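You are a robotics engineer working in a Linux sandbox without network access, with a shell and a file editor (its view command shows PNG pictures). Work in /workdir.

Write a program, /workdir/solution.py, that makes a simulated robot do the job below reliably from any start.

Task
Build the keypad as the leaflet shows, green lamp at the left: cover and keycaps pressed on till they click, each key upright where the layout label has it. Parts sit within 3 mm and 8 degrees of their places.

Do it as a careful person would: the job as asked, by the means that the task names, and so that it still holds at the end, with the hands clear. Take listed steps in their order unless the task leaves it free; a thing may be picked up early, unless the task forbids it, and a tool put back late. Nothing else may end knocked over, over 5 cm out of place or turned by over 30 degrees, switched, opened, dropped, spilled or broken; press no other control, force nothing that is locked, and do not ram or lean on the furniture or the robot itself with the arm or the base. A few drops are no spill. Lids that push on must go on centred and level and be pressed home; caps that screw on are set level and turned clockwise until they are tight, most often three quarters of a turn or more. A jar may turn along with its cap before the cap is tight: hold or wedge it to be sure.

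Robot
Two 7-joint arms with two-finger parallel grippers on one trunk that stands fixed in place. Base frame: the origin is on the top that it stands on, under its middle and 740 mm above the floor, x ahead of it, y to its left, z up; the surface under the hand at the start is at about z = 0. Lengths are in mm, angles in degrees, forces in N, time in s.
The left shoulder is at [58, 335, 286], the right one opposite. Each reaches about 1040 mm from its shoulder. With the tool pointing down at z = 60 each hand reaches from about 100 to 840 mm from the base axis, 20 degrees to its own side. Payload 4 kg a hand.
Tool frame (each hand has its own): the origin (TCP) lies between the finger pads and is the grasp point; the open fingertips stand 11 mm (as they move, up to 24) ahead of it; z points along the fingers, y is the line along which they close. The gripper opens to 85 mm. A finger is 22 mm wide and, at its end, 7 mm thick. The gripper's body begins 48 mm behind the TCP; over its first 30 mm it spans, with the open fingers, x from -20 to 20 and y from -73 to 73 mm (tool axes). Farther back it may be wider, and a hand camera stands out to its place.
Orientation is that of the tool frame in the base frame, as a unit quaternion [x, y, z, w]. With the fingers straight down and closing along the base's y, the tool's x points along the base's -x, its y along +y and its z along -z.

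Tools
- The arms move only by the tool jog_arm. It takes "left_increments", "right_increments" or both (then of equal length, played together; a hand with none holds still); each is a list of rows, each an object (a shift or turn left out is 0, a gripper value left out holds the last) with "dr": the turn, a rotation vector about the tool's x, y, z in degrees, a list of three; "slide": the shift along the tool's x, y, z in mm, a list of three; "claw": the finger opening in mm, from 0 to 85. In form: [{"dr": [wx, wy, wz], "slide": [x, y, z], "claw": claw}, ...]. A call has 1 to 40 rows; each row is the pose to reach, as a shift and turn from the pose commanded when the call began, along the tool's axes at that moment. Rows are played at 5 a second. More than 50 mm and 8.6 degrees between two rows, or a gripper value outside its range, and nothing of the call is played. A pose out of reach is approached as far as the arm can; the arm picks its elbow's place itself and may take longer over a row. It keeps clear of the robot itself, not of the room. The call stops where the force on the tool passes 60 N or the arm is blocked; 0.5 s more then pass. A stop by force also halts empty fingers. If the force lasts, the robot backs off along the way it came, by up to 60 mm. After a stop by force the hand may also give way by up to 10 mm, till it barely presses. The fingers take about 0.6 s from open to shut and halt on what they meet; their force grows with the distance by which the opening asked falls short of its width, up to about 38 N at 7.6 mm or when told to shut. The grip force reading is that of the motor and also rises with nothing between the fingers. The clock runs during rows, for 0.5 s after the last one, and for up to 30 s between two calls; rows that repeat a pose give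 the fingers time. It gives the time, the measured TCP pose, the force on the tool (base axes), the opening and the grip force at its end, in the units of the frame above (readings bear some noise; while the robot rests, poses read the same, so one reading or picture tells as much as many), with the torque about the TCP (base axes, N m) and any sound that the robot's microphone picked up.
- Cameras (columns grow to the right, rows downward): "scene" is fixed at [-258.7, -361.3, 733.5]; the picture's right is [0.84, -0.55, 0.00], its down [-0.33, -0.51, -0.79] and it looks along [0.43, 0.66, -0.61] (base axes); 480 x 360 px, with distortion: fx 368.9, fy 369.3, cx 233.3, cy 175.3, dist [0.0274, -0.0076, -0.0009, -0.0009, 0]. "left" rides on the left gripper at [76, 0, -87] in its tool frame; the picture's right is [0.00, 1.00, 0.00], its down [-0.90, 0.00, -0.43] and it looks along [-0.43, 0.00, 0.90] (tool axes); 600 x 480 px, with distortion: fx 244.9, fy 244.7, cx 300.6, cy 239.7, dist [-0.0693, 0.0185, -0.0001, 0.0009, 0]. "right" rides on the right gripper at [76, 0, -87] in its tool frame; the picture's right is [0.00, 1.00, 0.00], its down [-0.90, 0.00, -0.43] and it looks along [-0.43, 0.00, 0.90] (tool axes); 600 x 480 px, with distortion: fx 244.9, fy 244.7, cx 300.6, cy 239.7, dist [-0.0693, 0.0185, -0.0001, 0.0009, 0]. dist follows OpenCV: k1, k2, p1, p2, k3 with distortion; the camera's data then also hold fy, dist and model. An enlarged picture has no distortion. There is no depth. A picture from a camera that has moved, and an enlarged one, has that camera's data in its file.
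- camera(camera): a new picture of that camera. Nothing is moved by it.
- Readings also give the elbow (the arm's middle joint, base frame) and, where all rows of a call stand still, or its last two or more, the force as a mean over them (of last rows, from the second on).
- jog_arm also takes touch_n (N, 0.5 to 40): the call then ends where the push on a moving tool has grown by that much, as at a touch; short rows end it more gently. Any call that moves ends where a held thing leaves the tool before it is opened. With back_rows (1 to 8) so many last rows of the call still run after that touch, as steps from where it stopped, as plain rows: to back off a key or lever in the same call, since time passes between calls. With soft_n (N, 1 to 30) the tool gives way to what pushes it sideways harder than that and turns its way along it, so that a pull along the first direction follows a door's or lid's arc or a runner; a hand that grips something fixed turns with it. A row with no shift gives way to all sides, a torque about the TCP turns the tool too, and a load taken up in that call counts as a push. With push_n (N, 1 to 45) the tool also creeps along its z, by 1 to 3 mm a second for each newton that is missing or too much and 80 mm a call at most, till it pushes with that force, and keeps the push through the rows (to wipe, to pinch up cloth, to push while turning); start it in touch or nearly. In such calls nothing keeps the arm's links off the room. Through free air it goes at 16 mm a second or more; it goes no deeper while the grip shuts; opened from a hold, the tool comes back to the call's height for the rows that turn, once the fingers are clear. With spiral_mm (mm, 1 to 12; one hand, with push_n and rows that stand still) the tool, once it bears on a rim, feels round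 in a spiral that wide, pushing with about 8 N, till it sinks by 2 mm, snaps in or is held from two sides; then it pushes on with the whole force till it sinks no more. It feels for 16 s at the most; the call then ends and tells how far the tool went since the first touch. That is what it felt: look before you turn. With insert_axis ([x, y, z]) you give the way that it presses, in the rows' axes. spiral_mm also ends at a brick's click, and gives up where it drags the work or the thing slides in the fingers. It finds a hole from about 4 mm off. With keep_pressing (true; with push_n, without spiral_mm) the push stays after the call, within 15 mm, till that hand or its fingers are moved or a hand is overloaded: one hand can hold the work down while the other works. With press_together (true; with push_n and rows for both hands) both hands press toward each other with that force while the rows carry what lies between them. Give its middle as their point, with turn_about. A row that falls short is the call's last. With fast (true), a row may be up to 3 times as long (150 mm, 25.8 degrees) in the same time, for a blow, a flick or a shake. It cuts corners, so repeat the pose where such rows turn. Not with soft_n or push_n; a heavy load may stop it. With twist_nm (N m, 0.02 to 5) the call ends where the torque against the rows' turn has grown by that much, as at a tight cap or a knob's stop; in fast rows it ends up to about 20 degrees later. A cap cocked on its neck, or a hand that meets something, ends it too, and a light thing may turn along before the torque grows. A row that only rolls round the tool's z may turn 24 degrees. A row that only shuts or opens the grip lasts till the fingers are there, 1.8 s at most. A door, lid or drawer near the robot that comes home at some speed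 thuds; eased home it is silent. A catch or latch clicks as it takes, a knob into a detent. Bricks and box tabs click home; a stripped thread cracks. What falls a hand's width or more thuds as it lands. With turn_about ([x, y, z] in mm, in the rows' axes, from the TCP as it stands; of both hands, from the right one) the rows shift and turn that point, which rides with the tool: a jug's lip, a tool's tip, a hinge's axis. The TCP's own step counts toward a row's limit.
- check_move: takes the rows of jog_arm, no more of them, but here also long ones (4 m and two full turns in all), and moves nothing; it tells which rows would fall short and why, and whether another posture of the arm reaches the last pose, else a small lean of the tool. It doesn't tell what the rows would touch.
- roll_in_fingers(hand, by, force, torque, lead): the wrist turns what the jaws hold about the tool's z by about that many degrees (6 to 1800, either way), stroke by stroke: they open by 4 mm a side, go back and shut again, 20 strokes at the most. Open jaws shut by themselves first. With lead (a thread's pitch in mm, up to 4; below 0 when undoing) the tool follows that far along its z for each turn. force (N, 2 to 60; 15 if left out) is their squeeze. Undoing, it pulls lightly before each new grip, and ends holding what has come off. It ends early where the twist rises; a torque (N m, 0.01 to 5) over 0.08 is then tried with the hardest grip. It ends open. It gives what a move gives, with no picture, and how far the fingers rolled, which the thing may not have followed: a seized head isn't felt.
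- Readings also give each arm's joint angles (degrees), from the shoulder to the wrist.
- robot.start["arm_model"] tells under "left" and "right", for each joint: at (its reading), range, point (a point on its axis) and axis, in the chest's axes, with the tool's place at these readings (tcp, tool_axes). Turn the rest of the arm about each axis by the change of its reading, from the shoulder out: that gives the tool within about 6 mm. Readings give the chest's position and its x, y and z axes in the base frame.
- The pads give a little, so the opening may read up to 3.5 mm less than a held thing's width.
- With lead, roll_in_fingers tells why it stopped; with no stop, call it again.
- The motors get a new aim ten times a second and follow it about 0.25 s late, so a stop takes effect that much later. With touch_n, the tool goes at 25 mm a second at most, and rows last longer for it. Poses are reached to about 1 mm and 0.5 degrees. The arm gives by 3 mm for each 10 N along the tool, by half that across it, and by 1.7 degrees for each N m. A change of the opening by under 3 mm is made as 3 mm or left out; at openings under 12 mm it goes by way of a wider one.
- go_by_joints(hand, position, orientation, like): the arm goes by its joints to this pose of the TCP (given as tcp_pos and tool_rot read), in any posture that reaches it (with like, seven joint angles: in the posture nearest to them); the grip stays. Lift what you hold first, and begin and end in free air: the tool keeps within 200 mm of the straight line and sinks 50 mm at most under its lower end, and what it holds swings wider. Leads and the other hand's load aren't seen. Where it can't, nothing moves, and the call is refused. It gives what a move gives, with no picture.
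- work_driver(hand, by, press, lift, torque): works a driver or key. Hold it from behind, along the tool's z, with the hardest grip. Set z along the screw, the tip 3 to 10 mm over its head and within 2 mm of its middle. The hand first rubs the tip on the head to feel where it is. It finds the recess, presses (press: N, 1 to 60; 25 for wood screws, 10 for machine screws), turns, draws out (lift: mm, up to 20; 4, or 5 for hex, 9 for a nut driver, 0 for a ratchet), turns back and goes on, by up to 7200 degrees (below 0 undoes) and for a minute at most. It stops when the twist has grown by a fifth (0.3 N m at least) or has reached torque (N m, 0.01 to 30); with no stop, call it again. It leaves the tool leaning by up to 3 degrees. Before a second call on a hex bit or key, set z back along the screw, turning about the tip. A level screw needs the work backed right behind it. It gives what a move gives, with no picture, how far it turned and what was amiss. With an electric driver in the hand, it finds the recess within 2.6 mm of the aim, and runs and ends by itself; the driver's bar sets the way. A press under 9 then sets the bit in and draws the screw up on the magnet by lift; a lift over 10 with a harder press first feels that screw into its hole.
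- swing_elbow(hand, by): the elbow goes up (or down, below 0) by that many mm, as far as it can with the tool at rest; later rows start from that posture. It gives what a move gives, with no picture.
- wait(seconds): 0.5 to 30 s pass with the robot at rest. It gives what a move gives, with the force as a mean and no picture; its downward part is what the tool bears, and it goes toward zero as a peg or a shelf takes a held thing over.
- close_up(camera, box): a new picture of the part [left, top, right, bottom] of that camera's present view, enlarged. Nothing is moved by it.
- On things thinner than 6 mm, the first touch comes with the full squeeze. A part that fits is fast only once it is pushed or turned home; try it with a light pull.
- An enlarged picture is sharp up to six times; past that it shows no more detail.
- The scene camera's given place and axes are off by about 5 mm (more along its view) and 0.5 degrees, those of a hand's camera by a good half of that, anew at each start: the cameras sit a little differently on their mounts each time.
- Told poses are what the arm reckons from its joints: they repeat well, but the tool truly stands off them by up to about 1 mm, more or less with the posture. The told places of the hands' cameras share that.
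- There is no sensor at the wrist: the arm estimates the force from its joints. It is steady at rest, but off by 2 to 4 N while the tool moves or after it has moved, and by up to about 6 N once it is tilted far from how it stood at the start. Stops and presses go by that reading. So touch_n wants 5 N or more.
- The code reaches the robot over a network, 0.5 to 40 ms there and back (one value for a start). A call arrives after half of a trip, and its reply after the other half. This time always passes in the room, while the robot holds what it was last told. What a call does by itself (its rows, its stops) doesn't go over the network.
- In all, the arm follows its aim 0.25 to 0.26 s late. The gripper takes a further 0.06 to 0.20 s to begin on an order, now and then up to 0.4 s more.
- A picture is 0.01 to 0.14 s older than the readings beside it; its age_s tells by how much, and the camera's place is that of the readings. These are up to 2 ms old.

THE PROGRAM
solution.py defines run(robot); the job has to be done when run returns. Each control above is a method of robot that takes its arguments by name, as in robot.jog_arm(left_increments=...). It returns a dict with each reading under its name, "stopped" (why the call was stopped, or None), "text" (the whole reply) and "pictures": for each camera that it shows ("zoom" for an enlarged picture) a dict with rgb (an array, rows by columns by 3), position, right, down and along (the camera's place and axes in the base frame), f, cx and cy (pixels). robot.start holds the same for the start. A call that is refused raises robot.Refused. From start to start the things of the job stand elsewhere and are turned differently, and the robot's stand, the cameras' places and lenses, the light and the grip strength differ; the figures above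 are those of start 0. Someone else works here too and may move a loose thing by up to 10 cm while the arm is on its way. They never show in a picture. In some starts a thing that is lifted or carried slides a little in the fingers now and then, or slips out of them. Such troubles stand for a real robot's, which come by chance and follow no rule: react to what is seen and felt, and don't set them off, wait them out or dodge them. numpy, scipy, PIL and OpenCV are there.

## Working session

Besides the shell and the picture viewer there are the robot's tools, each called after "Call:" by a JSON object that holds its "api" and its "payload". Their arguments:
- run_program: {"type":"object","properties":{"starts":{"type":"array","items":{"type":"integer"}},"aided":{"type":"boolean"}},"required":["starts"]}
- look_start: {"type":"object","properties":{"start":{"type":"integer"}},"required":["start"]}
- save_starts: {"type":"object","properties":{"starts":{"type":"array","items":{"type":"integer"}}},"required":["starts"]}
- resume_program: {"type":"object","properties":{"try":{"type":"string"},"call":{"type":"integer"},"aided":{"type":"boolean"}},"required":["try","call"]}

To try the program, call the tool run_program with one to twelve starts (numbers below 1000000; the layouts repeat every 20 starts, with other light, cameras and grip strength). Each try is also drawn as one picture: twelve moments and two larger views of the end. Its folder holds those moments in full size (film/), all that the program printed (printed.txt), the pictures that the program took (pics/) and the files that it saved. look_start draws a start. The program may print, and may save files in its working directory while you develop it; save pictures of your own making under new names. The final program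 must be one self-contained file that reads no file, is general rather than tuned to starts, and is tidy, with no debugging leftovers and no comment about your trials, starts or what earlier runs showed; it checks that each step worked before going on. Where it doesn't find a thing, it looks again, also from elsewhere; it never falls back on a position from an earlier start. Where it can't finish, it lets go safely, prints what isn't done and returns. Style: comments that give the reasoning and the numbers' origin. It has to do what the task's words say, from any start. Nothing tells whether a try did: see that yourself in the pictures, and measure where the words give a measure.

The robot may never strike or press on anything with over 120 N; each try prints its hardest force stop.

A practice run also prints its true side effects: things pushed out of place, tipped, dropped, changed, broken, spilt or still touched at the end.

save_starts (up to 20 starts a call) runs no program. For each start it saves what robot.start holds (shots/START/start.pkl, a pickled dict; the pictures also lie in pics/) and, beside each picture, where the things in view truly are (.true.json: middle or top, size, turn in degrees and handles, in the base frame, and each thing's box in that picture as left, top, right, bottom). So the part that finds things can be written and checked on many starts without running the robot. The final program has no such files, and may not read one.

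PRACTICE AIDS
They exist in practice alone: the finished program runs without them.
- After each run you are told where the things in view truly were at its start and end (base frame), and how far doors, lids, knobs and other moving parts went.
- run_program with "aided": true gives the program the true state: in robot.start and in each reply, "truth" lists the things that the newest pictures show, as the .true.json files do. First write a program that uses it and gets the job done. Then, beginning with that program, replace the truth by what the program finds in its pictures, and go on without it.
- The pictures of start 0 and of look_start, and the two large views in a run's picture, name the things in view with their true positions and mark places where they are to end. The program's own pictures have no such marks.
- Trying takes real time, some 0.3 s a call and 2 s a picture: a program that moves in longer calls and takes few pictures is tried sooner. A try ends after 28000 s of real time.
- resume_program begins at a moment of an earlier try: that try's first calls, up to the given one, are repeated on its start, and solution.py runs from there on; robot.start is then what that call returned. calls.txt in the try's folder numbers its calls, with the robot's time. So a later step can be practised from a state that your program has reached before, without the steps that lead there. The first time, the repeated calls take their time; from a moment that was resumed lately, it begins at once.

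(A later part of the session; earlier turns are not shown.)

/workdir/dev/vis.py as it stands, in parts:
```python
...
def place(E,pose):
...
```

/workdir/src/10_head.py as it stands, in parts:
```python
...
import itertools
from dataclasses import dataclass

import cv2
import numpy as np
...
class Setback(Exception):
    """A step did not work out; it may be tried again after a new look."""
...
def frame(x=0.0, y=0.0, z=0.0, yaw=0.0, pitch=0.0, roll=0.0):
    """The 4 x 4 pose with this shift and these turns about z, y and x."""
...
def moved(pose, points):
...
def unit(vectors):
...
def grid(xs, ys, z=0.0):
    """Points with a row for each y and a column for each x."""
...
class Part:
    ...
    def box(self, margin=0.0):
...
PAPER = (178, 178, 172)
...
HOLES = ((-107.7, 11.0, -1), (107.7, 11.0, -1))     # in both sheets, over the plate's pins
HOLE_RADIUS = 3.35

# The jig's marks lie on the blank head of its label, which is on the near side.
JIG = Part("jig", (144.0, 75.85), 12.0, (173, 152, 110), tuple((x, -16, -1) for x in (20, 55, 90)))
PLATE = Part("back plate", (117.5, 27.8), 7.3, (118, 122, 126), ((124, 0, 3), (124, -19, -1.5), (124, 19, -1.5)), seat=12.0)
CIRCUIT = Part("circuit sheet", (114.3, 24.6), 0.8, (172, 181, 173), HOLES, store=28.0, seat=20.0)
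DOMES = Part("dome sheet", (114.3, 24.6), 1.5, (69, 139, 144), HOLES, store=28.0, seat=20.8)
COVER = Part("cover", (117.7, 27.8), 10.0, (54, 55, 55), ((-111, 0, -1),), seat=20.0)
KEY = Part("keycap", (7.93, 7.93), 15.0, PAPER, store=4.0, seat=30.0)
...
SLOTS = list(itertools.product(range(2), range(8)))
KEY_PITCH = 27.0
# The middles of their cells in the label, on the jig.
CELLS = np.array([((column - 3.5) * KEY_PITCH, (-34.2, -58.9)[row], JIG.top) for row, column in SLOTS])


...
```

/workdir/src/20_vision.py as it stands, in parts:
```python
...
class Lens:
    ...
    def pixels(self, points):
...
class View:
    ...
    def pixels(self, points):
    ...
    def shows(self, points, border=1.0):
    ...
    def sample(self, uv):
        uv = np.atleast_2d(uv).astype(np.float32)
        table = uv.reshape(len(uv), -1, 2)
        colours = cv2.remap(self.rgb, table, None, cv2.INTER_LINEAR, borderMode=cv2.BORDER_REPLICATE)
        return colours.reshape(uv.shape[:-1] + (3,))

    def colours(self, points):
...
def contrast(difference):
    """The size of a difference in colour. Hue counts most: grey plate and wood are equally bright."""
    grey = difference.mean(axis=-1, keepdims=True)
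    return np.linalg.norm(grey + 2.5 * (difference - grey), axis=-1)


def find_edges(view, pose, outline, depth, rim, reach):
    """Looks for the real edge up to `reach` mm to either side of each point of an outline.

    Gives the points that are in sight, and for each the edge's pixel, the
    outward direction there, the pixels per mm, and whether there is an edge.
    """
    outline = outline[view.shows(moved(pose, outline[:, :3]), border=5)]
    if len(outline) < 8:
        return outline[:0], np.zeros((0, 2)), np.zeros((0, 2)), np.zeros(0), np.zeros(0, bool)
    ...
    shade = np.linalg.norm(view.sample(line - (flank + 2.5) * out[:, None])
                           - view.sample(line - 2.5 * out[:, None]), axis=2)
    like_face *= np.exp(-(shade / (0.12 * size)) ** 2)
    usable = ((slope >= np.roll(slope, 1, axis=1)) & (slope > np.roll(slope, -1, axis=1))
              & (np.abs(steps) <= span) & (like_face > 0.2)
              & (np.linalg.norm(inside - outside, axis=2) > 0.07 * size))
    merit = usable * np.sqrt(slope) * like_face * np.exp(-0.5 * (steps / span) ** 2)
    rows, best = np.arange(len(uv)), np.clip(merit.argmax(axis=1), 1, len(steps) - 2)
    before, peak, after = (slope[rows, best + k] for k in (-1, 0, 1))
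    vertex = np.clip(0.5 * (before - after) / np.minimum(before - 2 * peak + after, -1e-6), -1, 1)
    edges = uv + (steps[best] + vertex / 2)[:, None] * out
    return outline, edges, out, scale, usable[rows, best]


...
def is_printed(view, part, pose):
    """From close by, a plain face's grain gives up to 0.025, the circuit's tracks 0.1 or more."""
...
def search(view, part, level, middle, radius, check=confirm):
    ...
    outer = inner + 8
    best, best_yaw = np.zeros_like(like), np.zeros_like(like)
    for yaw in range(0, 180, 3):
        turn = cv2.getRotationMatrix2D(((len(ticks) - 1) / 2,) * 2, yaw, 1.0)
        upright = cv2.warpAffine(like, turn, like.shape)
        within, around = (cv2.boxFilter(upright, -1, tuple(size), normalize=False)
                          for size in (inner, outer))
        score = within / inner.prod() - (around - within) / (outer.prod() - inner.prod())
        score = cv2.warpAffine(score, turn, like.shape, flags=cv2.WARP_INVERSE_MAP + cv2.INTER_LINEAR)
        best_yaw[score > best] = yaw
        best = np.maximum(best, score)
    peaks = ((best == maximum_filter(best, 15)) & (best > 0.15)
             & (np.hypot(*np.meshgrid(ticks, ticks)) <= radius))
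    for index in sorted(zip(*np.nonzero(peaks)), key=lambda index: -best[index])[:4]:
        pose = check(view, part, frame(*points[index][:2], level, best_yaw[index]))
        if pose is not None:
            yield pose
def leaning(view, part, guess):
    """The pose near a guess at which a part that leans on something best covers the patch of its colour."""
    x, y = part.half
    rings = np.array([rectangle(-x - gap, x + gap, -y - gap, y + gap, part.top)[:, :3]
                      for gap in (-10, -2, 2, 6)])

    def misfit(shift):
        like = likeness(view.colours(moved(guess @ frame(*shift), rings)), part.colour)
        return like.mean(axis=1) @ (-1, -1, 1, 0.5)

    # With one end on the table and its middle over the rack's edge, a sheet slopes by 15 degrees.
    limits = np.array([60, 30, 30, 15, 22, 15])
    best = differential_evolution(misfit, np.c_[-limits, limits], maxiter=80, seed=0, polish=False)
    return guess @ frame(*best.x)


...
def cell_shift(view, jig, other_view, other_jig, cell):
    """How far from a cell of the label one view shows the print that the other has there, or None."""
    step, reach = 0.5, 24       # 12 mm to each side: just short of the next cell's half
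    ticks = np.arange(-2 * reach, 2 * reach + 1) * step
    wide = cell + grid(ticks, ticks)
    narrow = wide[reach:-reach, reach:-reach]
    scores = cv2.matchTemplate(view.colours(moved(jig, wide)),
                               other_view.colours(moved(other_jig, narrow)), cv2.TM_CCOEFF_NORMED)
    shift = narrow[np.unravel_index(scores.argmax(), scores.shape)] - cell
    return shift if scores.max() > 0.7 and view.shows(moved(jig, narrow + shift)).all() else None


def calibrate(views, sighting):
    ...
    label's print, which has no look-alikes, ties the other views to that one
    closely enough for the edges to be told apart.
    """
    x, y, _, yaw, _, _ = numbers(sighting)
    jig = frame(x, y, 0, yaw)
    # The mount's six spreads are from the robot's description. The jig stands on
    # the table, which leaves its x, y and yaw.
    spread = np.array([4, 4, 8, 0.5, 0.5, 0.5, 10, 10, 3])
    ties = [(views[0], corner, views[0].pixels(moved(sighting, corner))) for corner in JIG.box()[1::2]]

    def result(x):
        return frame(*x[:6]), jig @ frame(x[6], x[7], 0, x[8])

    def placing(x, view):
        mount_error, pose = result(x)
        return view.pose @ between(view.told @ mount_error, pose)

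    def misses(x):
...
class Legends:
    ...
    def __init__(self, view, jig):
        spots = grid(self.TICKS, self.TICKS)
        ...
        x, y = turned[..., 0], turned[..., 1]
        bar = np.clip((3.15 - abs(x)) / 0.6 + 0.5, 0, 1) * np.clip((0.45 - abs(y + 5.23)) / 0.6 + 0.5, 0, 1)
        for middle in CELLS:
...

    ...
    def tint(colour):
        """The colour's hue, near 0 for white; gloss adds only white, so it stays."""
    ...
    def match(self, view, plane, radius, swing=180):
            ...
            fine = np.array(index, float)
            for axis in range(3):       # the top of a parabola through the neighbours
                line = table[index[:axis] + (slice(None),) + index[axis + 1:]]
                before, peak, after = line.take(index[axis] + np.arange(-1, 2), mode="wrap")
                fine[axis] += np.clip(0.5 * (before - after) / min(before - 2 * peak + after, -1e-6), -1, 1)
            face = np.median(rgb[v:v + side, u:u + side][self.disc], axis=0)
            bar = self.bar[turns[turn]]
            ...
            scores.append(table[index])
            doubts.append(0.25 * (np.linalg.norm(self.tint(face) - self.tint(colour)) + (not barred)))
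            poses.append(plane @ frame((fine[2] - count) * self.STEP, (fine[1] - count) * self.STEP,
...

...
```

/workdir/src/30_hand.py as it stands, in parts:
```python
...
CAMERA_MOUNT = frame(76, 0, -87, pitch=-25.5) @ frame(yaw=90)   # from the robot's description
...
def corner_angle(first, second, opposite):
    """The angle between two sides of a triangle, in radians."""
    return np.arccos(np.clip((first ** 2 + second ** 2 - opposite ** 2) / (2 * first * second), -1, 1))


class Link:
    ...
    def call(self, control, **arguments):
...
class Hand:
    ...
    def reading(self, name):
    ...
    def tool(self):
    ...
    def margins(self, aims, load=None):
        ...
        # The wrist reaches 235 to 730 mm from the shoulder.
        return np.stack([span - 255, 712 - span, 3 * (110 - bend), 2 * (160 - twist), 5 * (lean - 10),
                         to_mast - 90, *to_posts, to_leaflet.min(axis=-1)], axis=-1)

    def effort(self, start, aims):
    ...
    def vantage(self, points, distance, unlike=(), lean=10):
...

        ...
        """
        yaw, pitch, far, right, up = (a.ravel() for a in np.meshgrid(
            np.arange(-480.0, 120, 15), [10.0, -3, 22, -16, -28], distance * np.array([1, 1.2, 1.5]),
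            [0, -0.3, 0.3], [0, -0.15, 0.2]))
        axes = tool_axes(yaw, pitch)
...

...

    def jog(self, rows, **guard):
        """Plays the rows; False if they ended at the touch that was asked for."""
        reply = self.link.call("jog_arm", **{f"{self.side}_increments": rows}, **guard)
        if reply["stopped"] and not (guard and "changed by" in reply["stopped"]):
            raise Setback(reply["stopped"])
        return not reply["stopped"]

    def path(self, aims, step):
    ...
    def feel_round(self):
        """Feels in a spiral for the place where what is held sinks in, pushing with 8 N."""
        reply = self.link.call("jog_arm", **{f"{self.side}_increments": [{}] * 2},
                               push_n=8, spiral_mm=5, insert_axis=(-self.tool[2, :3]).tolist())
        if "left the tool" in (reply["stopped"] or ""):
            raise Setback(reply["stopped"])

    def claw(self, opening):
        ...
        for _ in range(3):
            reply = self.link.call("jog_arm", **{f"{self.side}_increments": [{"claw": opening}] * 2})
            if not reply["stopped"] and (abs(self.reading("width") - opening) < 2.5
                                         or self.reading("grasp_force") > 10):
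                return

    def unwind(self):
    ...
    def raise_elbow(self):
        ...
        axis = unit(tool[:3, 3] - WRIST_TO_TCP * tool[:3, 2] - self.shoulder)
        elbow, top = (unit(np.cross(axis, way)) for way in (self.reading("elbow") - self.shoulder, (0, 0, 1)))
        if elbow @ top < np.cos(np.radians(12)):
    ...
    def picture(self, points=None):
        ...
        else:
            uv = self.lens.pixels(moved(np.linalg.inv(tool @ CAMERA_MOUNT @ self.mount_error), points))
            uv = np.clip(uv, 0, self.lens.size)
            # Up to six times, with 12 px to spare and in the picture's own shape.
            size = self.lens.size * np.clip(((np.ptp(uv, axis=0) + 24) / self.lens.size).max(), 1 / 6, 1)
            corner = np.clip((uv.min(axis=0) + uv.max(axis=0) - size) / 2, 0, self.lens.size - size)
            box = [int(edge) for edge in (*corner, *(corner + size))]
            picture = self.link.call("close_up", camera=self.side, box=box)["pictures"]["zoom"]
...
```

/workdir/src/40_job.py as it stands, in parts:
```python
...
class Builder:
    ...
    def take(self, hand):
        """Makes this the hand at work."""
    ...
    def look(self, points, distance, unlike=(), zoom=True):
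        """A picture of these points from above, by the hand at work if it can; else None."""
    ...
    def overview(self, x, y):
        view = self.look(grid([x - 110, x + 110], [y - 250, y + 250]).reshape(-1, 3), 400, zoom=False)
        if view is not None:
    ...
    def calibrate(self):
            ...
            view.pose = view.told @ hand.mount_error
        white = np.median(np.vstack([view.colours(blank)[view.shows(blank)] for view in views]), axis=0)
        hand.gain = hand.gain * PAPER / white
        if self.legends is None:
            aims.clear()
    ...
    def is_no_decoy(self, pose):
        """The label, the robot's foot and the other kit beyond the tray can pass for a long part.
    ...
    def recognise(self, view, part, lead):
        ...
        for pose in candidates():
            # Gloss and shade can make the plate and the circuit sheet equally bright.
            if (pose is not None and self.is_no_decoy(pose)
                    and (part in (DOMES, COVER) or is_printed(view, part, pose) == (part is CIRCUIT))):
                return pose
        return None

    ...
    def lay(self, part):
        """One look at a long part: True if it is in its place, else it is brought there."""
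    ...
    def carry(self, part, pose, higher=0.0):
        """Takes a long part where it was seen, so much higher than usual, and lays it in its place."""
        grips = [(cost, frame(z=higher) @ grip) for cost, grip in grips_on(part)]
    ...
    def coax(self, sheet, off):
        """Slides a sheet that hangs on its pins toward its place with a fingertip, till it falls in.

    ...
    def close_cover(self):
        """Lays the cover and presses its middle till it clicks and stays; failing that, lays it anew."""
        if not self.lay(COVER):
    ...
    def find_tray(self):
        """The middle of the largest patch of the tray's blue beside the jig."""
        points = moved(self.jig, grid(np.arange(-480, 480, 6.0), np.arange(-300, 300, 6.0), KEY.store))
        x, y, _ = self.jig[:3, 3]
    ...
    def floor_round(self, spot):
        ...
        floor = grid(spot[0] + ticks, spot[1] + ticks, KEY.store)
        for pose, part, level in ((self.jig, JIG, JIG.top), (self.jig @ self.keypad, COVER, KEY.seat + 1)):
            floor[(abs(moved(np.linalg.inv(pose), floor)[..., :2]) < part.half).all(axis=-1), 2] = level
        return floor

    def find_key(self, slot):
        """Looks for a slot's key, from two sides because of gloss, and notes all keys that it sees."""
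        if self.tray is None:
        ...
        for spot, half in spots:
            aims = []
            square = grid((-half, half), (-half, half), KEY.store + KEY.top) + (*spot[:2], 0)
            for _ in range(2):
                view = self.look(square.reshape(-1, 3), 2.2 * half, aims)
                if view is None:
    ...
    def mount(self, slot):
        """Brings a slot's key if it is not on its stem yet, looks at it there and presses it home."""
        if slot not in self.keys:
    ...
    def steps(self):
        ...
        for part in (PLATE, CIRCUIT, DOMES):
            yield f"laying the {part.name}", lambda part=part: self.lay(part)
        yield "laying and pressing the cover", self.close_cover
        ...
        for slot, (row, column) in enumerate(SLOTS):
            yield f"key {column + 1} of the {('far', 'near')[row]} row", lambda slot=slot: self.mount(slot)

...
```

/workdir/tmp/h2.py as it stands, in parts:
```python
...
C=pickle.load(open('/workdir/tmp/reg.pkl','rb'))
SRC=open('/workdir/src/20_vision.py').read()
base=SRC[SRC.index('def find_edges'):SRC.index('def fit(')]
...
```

```bash
cd /workdir && python3 - <<'E'
def sub(f,a,b):
    s=open(f).read(); assert s.count(a)==1,(f,a,s.count(a)); open(f,'w').write(s.replace(a,b))
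K,V,H,J='src/10_head.py','src/20_vision.py','src/30_hand.py','src/40_job.py'
sub(K,'''(118, 122, 126), ((124, 0, 3), (124, -19, -1.5), (124, 19, -1.5)), seat=12.0)''','''(118, 122, 126), TAB, seat=12.0)''')
sub(K,'''HOLE_RADIUS = 3.35
''','''HOLE_RADIUS = 3.35
TAB = ((124, 0, 3), (124, -19, -1.5), (124, 19, -1.5))      # at the plate's right end
''')
sub(K,'''CELLS = np.array([((column - 3.5) * KEY_PITCH, (-34.2, -58.9)[row], JIG.top) for row, column in SLOTS])''',
'''CELLS = np.array([((column - 3.5) * KEY_PITCH, (-34.2, -58.9)[row], JIG.top)
                  for row, column in SLOTS])''')
sub(V,'''        colours = cv2.remap(self.rgb, table, None, cv2.INTER_LINEAR, borderMode=cv2.BORDER_REPLICATE)''',
'''        colours = cv2.remap(self.rgb, table, None, cv2.INTER_LINEAR,
                            borderMode=cv2.BORDER_REPLICATE)''')
sub(V,'''"""The size of a difference in colour. Hue counts most: grey plate and wood are equally bright."""''','''"""The size of a difference in colour. Hue counts most: plate and wood are equally bright."""''')
sub(V,'''        score = cv2.warpAffine(score, turn, like.shape, flags=cv2.WARP_INVERSE_MAP + cv2.INTER_LINEAR)''','''        score = cv2.warpAffine(score, cv2.invertAffineTransform(turn), like.shape)''')
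sub(V,'''"""The pose near a guess at which a part that leans on something best covers the patch of its colour."""''','''"""For a part that leans on something: the pose near a guess that best covers its colour."""''')
sub(V,'''"""How far from a cell of the label one view shows the print that the other has there, or None."""''','''"""How far from a label's cell one view shows the print that the other has there, or None."""''')
sub(V,'''    ties = [(views[0], corner, views[0].pixels(moved(sighting, corner))) for corner in JIG.box()[1::2]]''','''    ties = [(views[0], corner, views[0].pixels(moved(sighting, corner)))
            for corner in JIG.box()[1::2]]''')
sub(V,'''        bar = np.clip((3.15 - abs(x)) / 0.6 + 0.5, 0, 1) * np.clip((0.45 - abs(y + 5.23)) / 0.6 + 0.5, 0, 1)''','''        # The bar is 6.3 x 0.9 mm, 5.23 mm below the middle; its edges blur over 0.6 mm.
        bar = np.clip(np.array([3.15 - abs(x), 0.45 - abs(y + 5.23)]) / 0.6 + 0.5, 0, 1).prod(axis=0)'''.replace("np.clip(np.array([3.15 - abs(x), 0.45 - abs(y + 5.23)]) / 0.6 + 0.5, 0, 1).prod(axis=0)","np.prod(np.clip([3.45 - abs(x), 0.75 - abs(y + 5.23)], 0, 0.6) / 0.6, axis=0)"))
sub(V,'''def find_edges(''','''def summit(before, peak, after):
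    """Where the parabola through three values at -1, 0 and 1 is highest."""
    return np.clip(0.5 * (before - after) / np.minimum(before - 2 * peak + after, -1e-6), -1, 1)


def find_edges(''')
sub(V,'''    before, peak, after = (slope[rows, best + k] for k in (-1, 0, 1))
    vertex = np.clip(0.5 * (before - after) / np.minimum(before - 2 * peak + after, -1e-6), -1, 1)
''','''    vertex = summit(*(slope[rows, best + k] for k in (-1, 0, 1)))
''')
sub(V,'''            for axis in range(3):       # the top of a parabola through the neighbours
''','''            for axis in range(3):
''')
sub(V,'''                before, peak, after = line.take(index[axis] + np.arange(-1, 2), mode="wrap")
                fine[axis] += np.clip(0.5 * (before - after) / min(before - 2 * peak + after, -1e-6), -1, 1)
''','''                fine[axis] += summit(*line.take(index[axis] + np.arange(-1, 2), mode="wrap"))
''')
sub(V,'''            doubts.append(0.25 * (np.linalg.norm(self.tint(face) - self.tint(colour)) + (not barred)))''','''            off_colour = np.linalg.norm(self.tint(face) - self.tint(colour))
            doubts.append(0.25 * (off_colour + (not barred)))''')
sub(H,'''    return np.arccos(np.clip((first ** 2 + second ** 2 - opposite ** 2) / (2 * first * second), -1, 1))''','''    cosine = (first ** 2 + second ** 2 - opposite ** 2) / (2 * first * second)
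    return np.arccos(np.clip(cosine, -1, 1))''')
sub(H,'''        return np.stack([span - 255, 712 - span, 3 * (110 - bend), 2 * (160 - twist), 5 * (lean - 10),
                         to_mast - 90, *to_posts, to_leaflet.min(axis=-1)], axis=-1)''','''        return np.stack([span - 255, 712 - span, 3 * (110 - bend), 2 * (160 - twist),
                         5 * (lean - 10), to_mast - 90, *to_posts, to_leaflet.min(axis=-1)],
                        axis=-1)''')
sub(H,'''            np.arange(-480.0, 120, 15), [10.0, -3, 22, -16, -28], distance * np.array([1, 1.2, 1.5]),
            [0, -0.3, 0.3], [0, -0.15, 0.2]))''','''            np.arange(-480.0, 120, 15), [10.0, -3, 22, -16, -28],
            distance * np.array([1, 1.2, 1.5]), [0, -0.3, 0.3], [0, -0.15, 0.2]))''')
sub(H,'''    def jog(self, rows, **guard):
        """Plays the rows; False if they ended at the touch that was asked for."""
        reply = self.link.call("jog_arm", **{f"{self.side}_increments": rows}, **guard)
        if reply["stopped"] and not (guard and "changed by" in reply["stopped"]):
            raise Setback(reply["stopped"])
        return not reply["stopped"]
''','''    def play(self, rows, **options):
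        """Plays the rows; gives the reason why they were stopped, which is empty if they weren't."""
        reply = self.link.call("jog_arm", **{f"{self.side}_increments": rows}, **options)
        return reply["stopped"] or ""

    def jog(self, rows, **guard):
        """Plays the rows; False if they ended at the touch that was asked for."""
        stopped = self.play(rows, **guard)
        if stopped and not (guard and "changed by" in stopped):
            raise Setback(stopped)
        return not stopped
'''.replace("gives the reason why they were stopped, which is empty if they weren't.","gives the reason if they were stopped, else an empty text."))
sub(H,'''        reply = self.link.call("jog_arm", **{f"{self.side}_increments": [{}] * 2},
                               push_n=8, spiral_mm=5, insert_axis=(-self.tool[2, :3]).tolist())
        if "left the tool" in (reply["stopped"] or ""):
            raise Setback(reply["stopped"])
''','''        down = (-self.tool[2, :3]).tolist()
        stopped = self.play([{}] * 2, push_n=8, spiral_mm=5, insert_axis=down)
        if "left the tool" in stopped:
            raise Setback(stopped)
''')
sub(H,'''            reply = self.link.call("jog_arm", **{f"{self.side}_increments": [{"claw": opening}] * 2})
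            if not reply["stopped"] and (abs(self.reading("width") - opening) < 2.5
                                         or self.reading("grasp_force") > 10):
                return
''','''            if not self.play([{"claw": opening}] * 2) and (
                    abs(self.reading("width") - opening) < 2.5 or self.reading("grasp_force") > 10):
                return
''')
sub(H,'''        elbow, top = (unit(np.cross(axis, way)) for way in (self.reading("elbow") - self.shoulder, (0, 0, 1)))''','''        elbow, top = unit(np.cross(axis, [self.reading("elbow") - self.shoulder, (0, 0, 1)]))''')
sub(H,'''            uv = self.lens.pixels(moved(np.linalg.inv(tool @ CAMERA_MOUNT @ self.mount_error), points))
            uv = np.clip(uv, 0, self.lens.size)
            # Up to six times, with 12 px to spare and in the picture's own shape.
            size = self.lens.size * np.clip(((np.ptp(uv, axis=0) + 24) / self.lens.size).max(), 1 / 6, 1)
            corner = np.clip((uv.min(axis=0) + uv.max(axis=0) - size) / 2, 0, self.lens.size - size)
''','''            camera, whole = tool @ CAMERA_MOUNT @ self.mount_error, self.lens.size
            uv = np.clip(self.lens.pixels(moved(np.linalg.inv(camera), points)), 0, whole)
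            # Up to six times, with 12 px to spare and in the picture's own shape.
            size = whole * np.clip(((np.ptp(uv, axis=0) + 24) / whole).max(), 1 / 6, 1)
            corner = np.clip((uv.min(axis=0) + uv.max(axis=0) - size) / 2, 0, whole - size)
''')
sub(J,'''        view = self.look(grid([x - 110, x + 110], [y - 250, y + 250]).reshape(-1, 3), 400, zoom=False)''','''        area = grid([x - 110, x + 110], [y - 250, y + 250]).reshape(-1, 3)
        view = self.look(area, 400, zoom=False)''')
sub(J,'''        white = np.median(np.vstack([view.colours(blank)[view.shows(blank)] for view in views]), axis=0)
        hand.gain = hand.gain * PAPER / white
''','''        whites = np.vstack([view.colours(blank)[view.shows(blank)] for view in views])
        hand.gain = hand.gain * PAPER / np.median(whites, axis=0)
''')
sub(J,'''            # Gloss and shade can make the plate and the circuit sheet equally bright.
            if (pose is not None and self.is_no_decoy(pose)
                    and (part in (DOMES, COVER) or is_printed(view, part, pose) == (part is CIRCUIT))):
                return pose
''','''            if pose is None or not self.is_no_decoy(pose):
                continue
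            # Gloss and shade can make the plate and the circuit sheet equally bright.
            if part in (DOMES, COVER) or is_printed(view, part, pose) == (part is CIRCUIT):
                return pose
''')
sub(J,'''"""Takes a long part where it was seen, so much higher than usual, and lays it in its place."""''','''"""Takes a long part where it was seen, `higher` than usual, and lays it in its place."""''')
sub(J,'''"""Slides a sheet that hangs on its pins toward its place with a fingertip, till it falls in.''','''"""Slides a sheet that hangs on its pins toward its place with a fingertip, to fall in.''')
sub(J,'''"""Lays the cover and presses its middle till it clicks and stays; failing that, lays it anew."""''','''"""Lays the cover and presses its middle till it clicks and stays, or else lays it anew."""''')
sub(J,'''        points = moved(self.jig, grid(np.arange(-480, 480, 6.0), np.arange(-300, 300, 6.0), KEY.store))''','''        points = moved(self.jig, grid(range(-480, 480, 6), range(-300, 300, 6), KEY.store))''')
sub(J,'''        for pose, part, level in ((self.jig, JIG, JIG.top), (self.jig @ self.keypad, COVER, KEY.seat + 1)):
            floor[(abs(moved(np.linalg.inv(pose), floor)[..., :2]) < part.half).all(axis=-1), 2] = level
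''','''        for pose, part, level in ((self.jig, JIG, JIG.top),
                                  (self.jig @ self.keypad, COVER, KEY.seat + 1)):
            on_part = (abs(moved(np.linalg.inv(pose), floor)[..., :2]) < part.half).all(axis=-1)
            floor[on_part, 2] = level
''')
sub(J,'''"""Looks for a slot's key, from two sides because of gloss, and notes all keys that it sees."""''','''"""Looks for a slot's key, from two sides because of gloss, and notes all keys seen."""''')
sub(J,'''        aims = []
        while slots and len(aims) < 3:
            view = self.look(moved(self.jig @ self.keypad @ frame(z=KEY.seat), COVER.box(10)), 150, aims)
''','''        keys, aims = moved(self.jig @ self.keypad @ frame(z=KEY.seat), COVER.box(10)), []
        while slots and len(aims) < 3:
            view = self.look(keys, 150, aims)
''')
sub(J,'''"""Brings a slot's key if it is not on its stem yet, looks at it there and presses it home."""''','''"""Brings a slot's key unless it is on its stem, looks at it there and presses it home."""''')
sub(J,'''            yield f"key {column + 1} of the {('far', 'near')[row]} row", lambda slot=slot: self.mount(slot)''','''            yield f"key {column + 1} of the {('far', 'near')[row]} row", partial(self.mount, slot)''')
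sub(J,'''lambda part=part: self.lay(part)''','''partial(self.lay, part)''')
sub(K,'''from dataclasses import dataclass
''','''from dataclasses import dataclass
from functools import partial
''')
E
awk 'length>100 {print FILENAME":"FNR": "length": "$0}' src/*.py | cut -c5-; dev/build.sh; sed -n 1,25p tmp/k4.py | cut -c1-160; python3 tmp/m3.py
```

```text
1739 solution.py
import sys,re,os; sys.path.insert(0,'/workdir/dev')
from reg import *
import collections
C=pickle.load(open('/workdir/tmp/scan.pkl','rb'))[int(sys.argv[1])::2]
miss=collections.Counter(); tot=0; low=[]
for c in C:
    if not c['true']: continue
    v=view(c); P=np.array([p[:2] for p in c['true'].values()]); mid=P.mean(axis=0)
    B=Builder.__new__(Builder); B.jig=c['jig']; B.keypad=NEST; B.keys={}; B.looked_in_vain=[]; B.legends=Legends(view(c['label']),c['jig'])
    t0=time.time(); B.note_keys(v,mid); dt=time.time()-t0
    m=[];w=[]
    for s,p in c['true'].items():
        if not v.shows(np.array([[p[0],p[1],19.]]),border=20)[0]: continue
        tot+=1
        if s not in B.keys:
            a,d,_=B.legends.match(v,frame(*p),4); m.append((s,round(a[s],2),round(d[s],2))); miss[s]+=1
        elif np.linalg.norm(B.keys[s][:2,3]-p[:2])>6 or abs(wrap(numbers(B.keys[s])[3]-p[3]))>15: w.append((s,numbers(B.keys[s])[:4].round(),p[:4].round()))
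    if m or w: print(c['run'],c['n'],'%.1fs'%dt,'missed',[(s,float(a),float(d)) for s,a,d in m],'wrong',w)
print(tot,miss)
89 [298.33 793.42  40.25 -88.57  15.56  -0.52] [298.15 793.69  40.12 -88.45  15.12   0.76] 0.6
93 [297.81 794.49  38.57  91.62 -14.96   1.64] [298.33 793.98  39.74 -88.44  15.08   0.65] 0.5
98 [298.37 792.77  39.9   91.4  -16.66   0.3 ] [298.08 794.44  39.83 -88.52  15.21   0.33] 0.5
100 [294.54 782.47  29.68  90.58 -17.02   2.78] None 1.1
```

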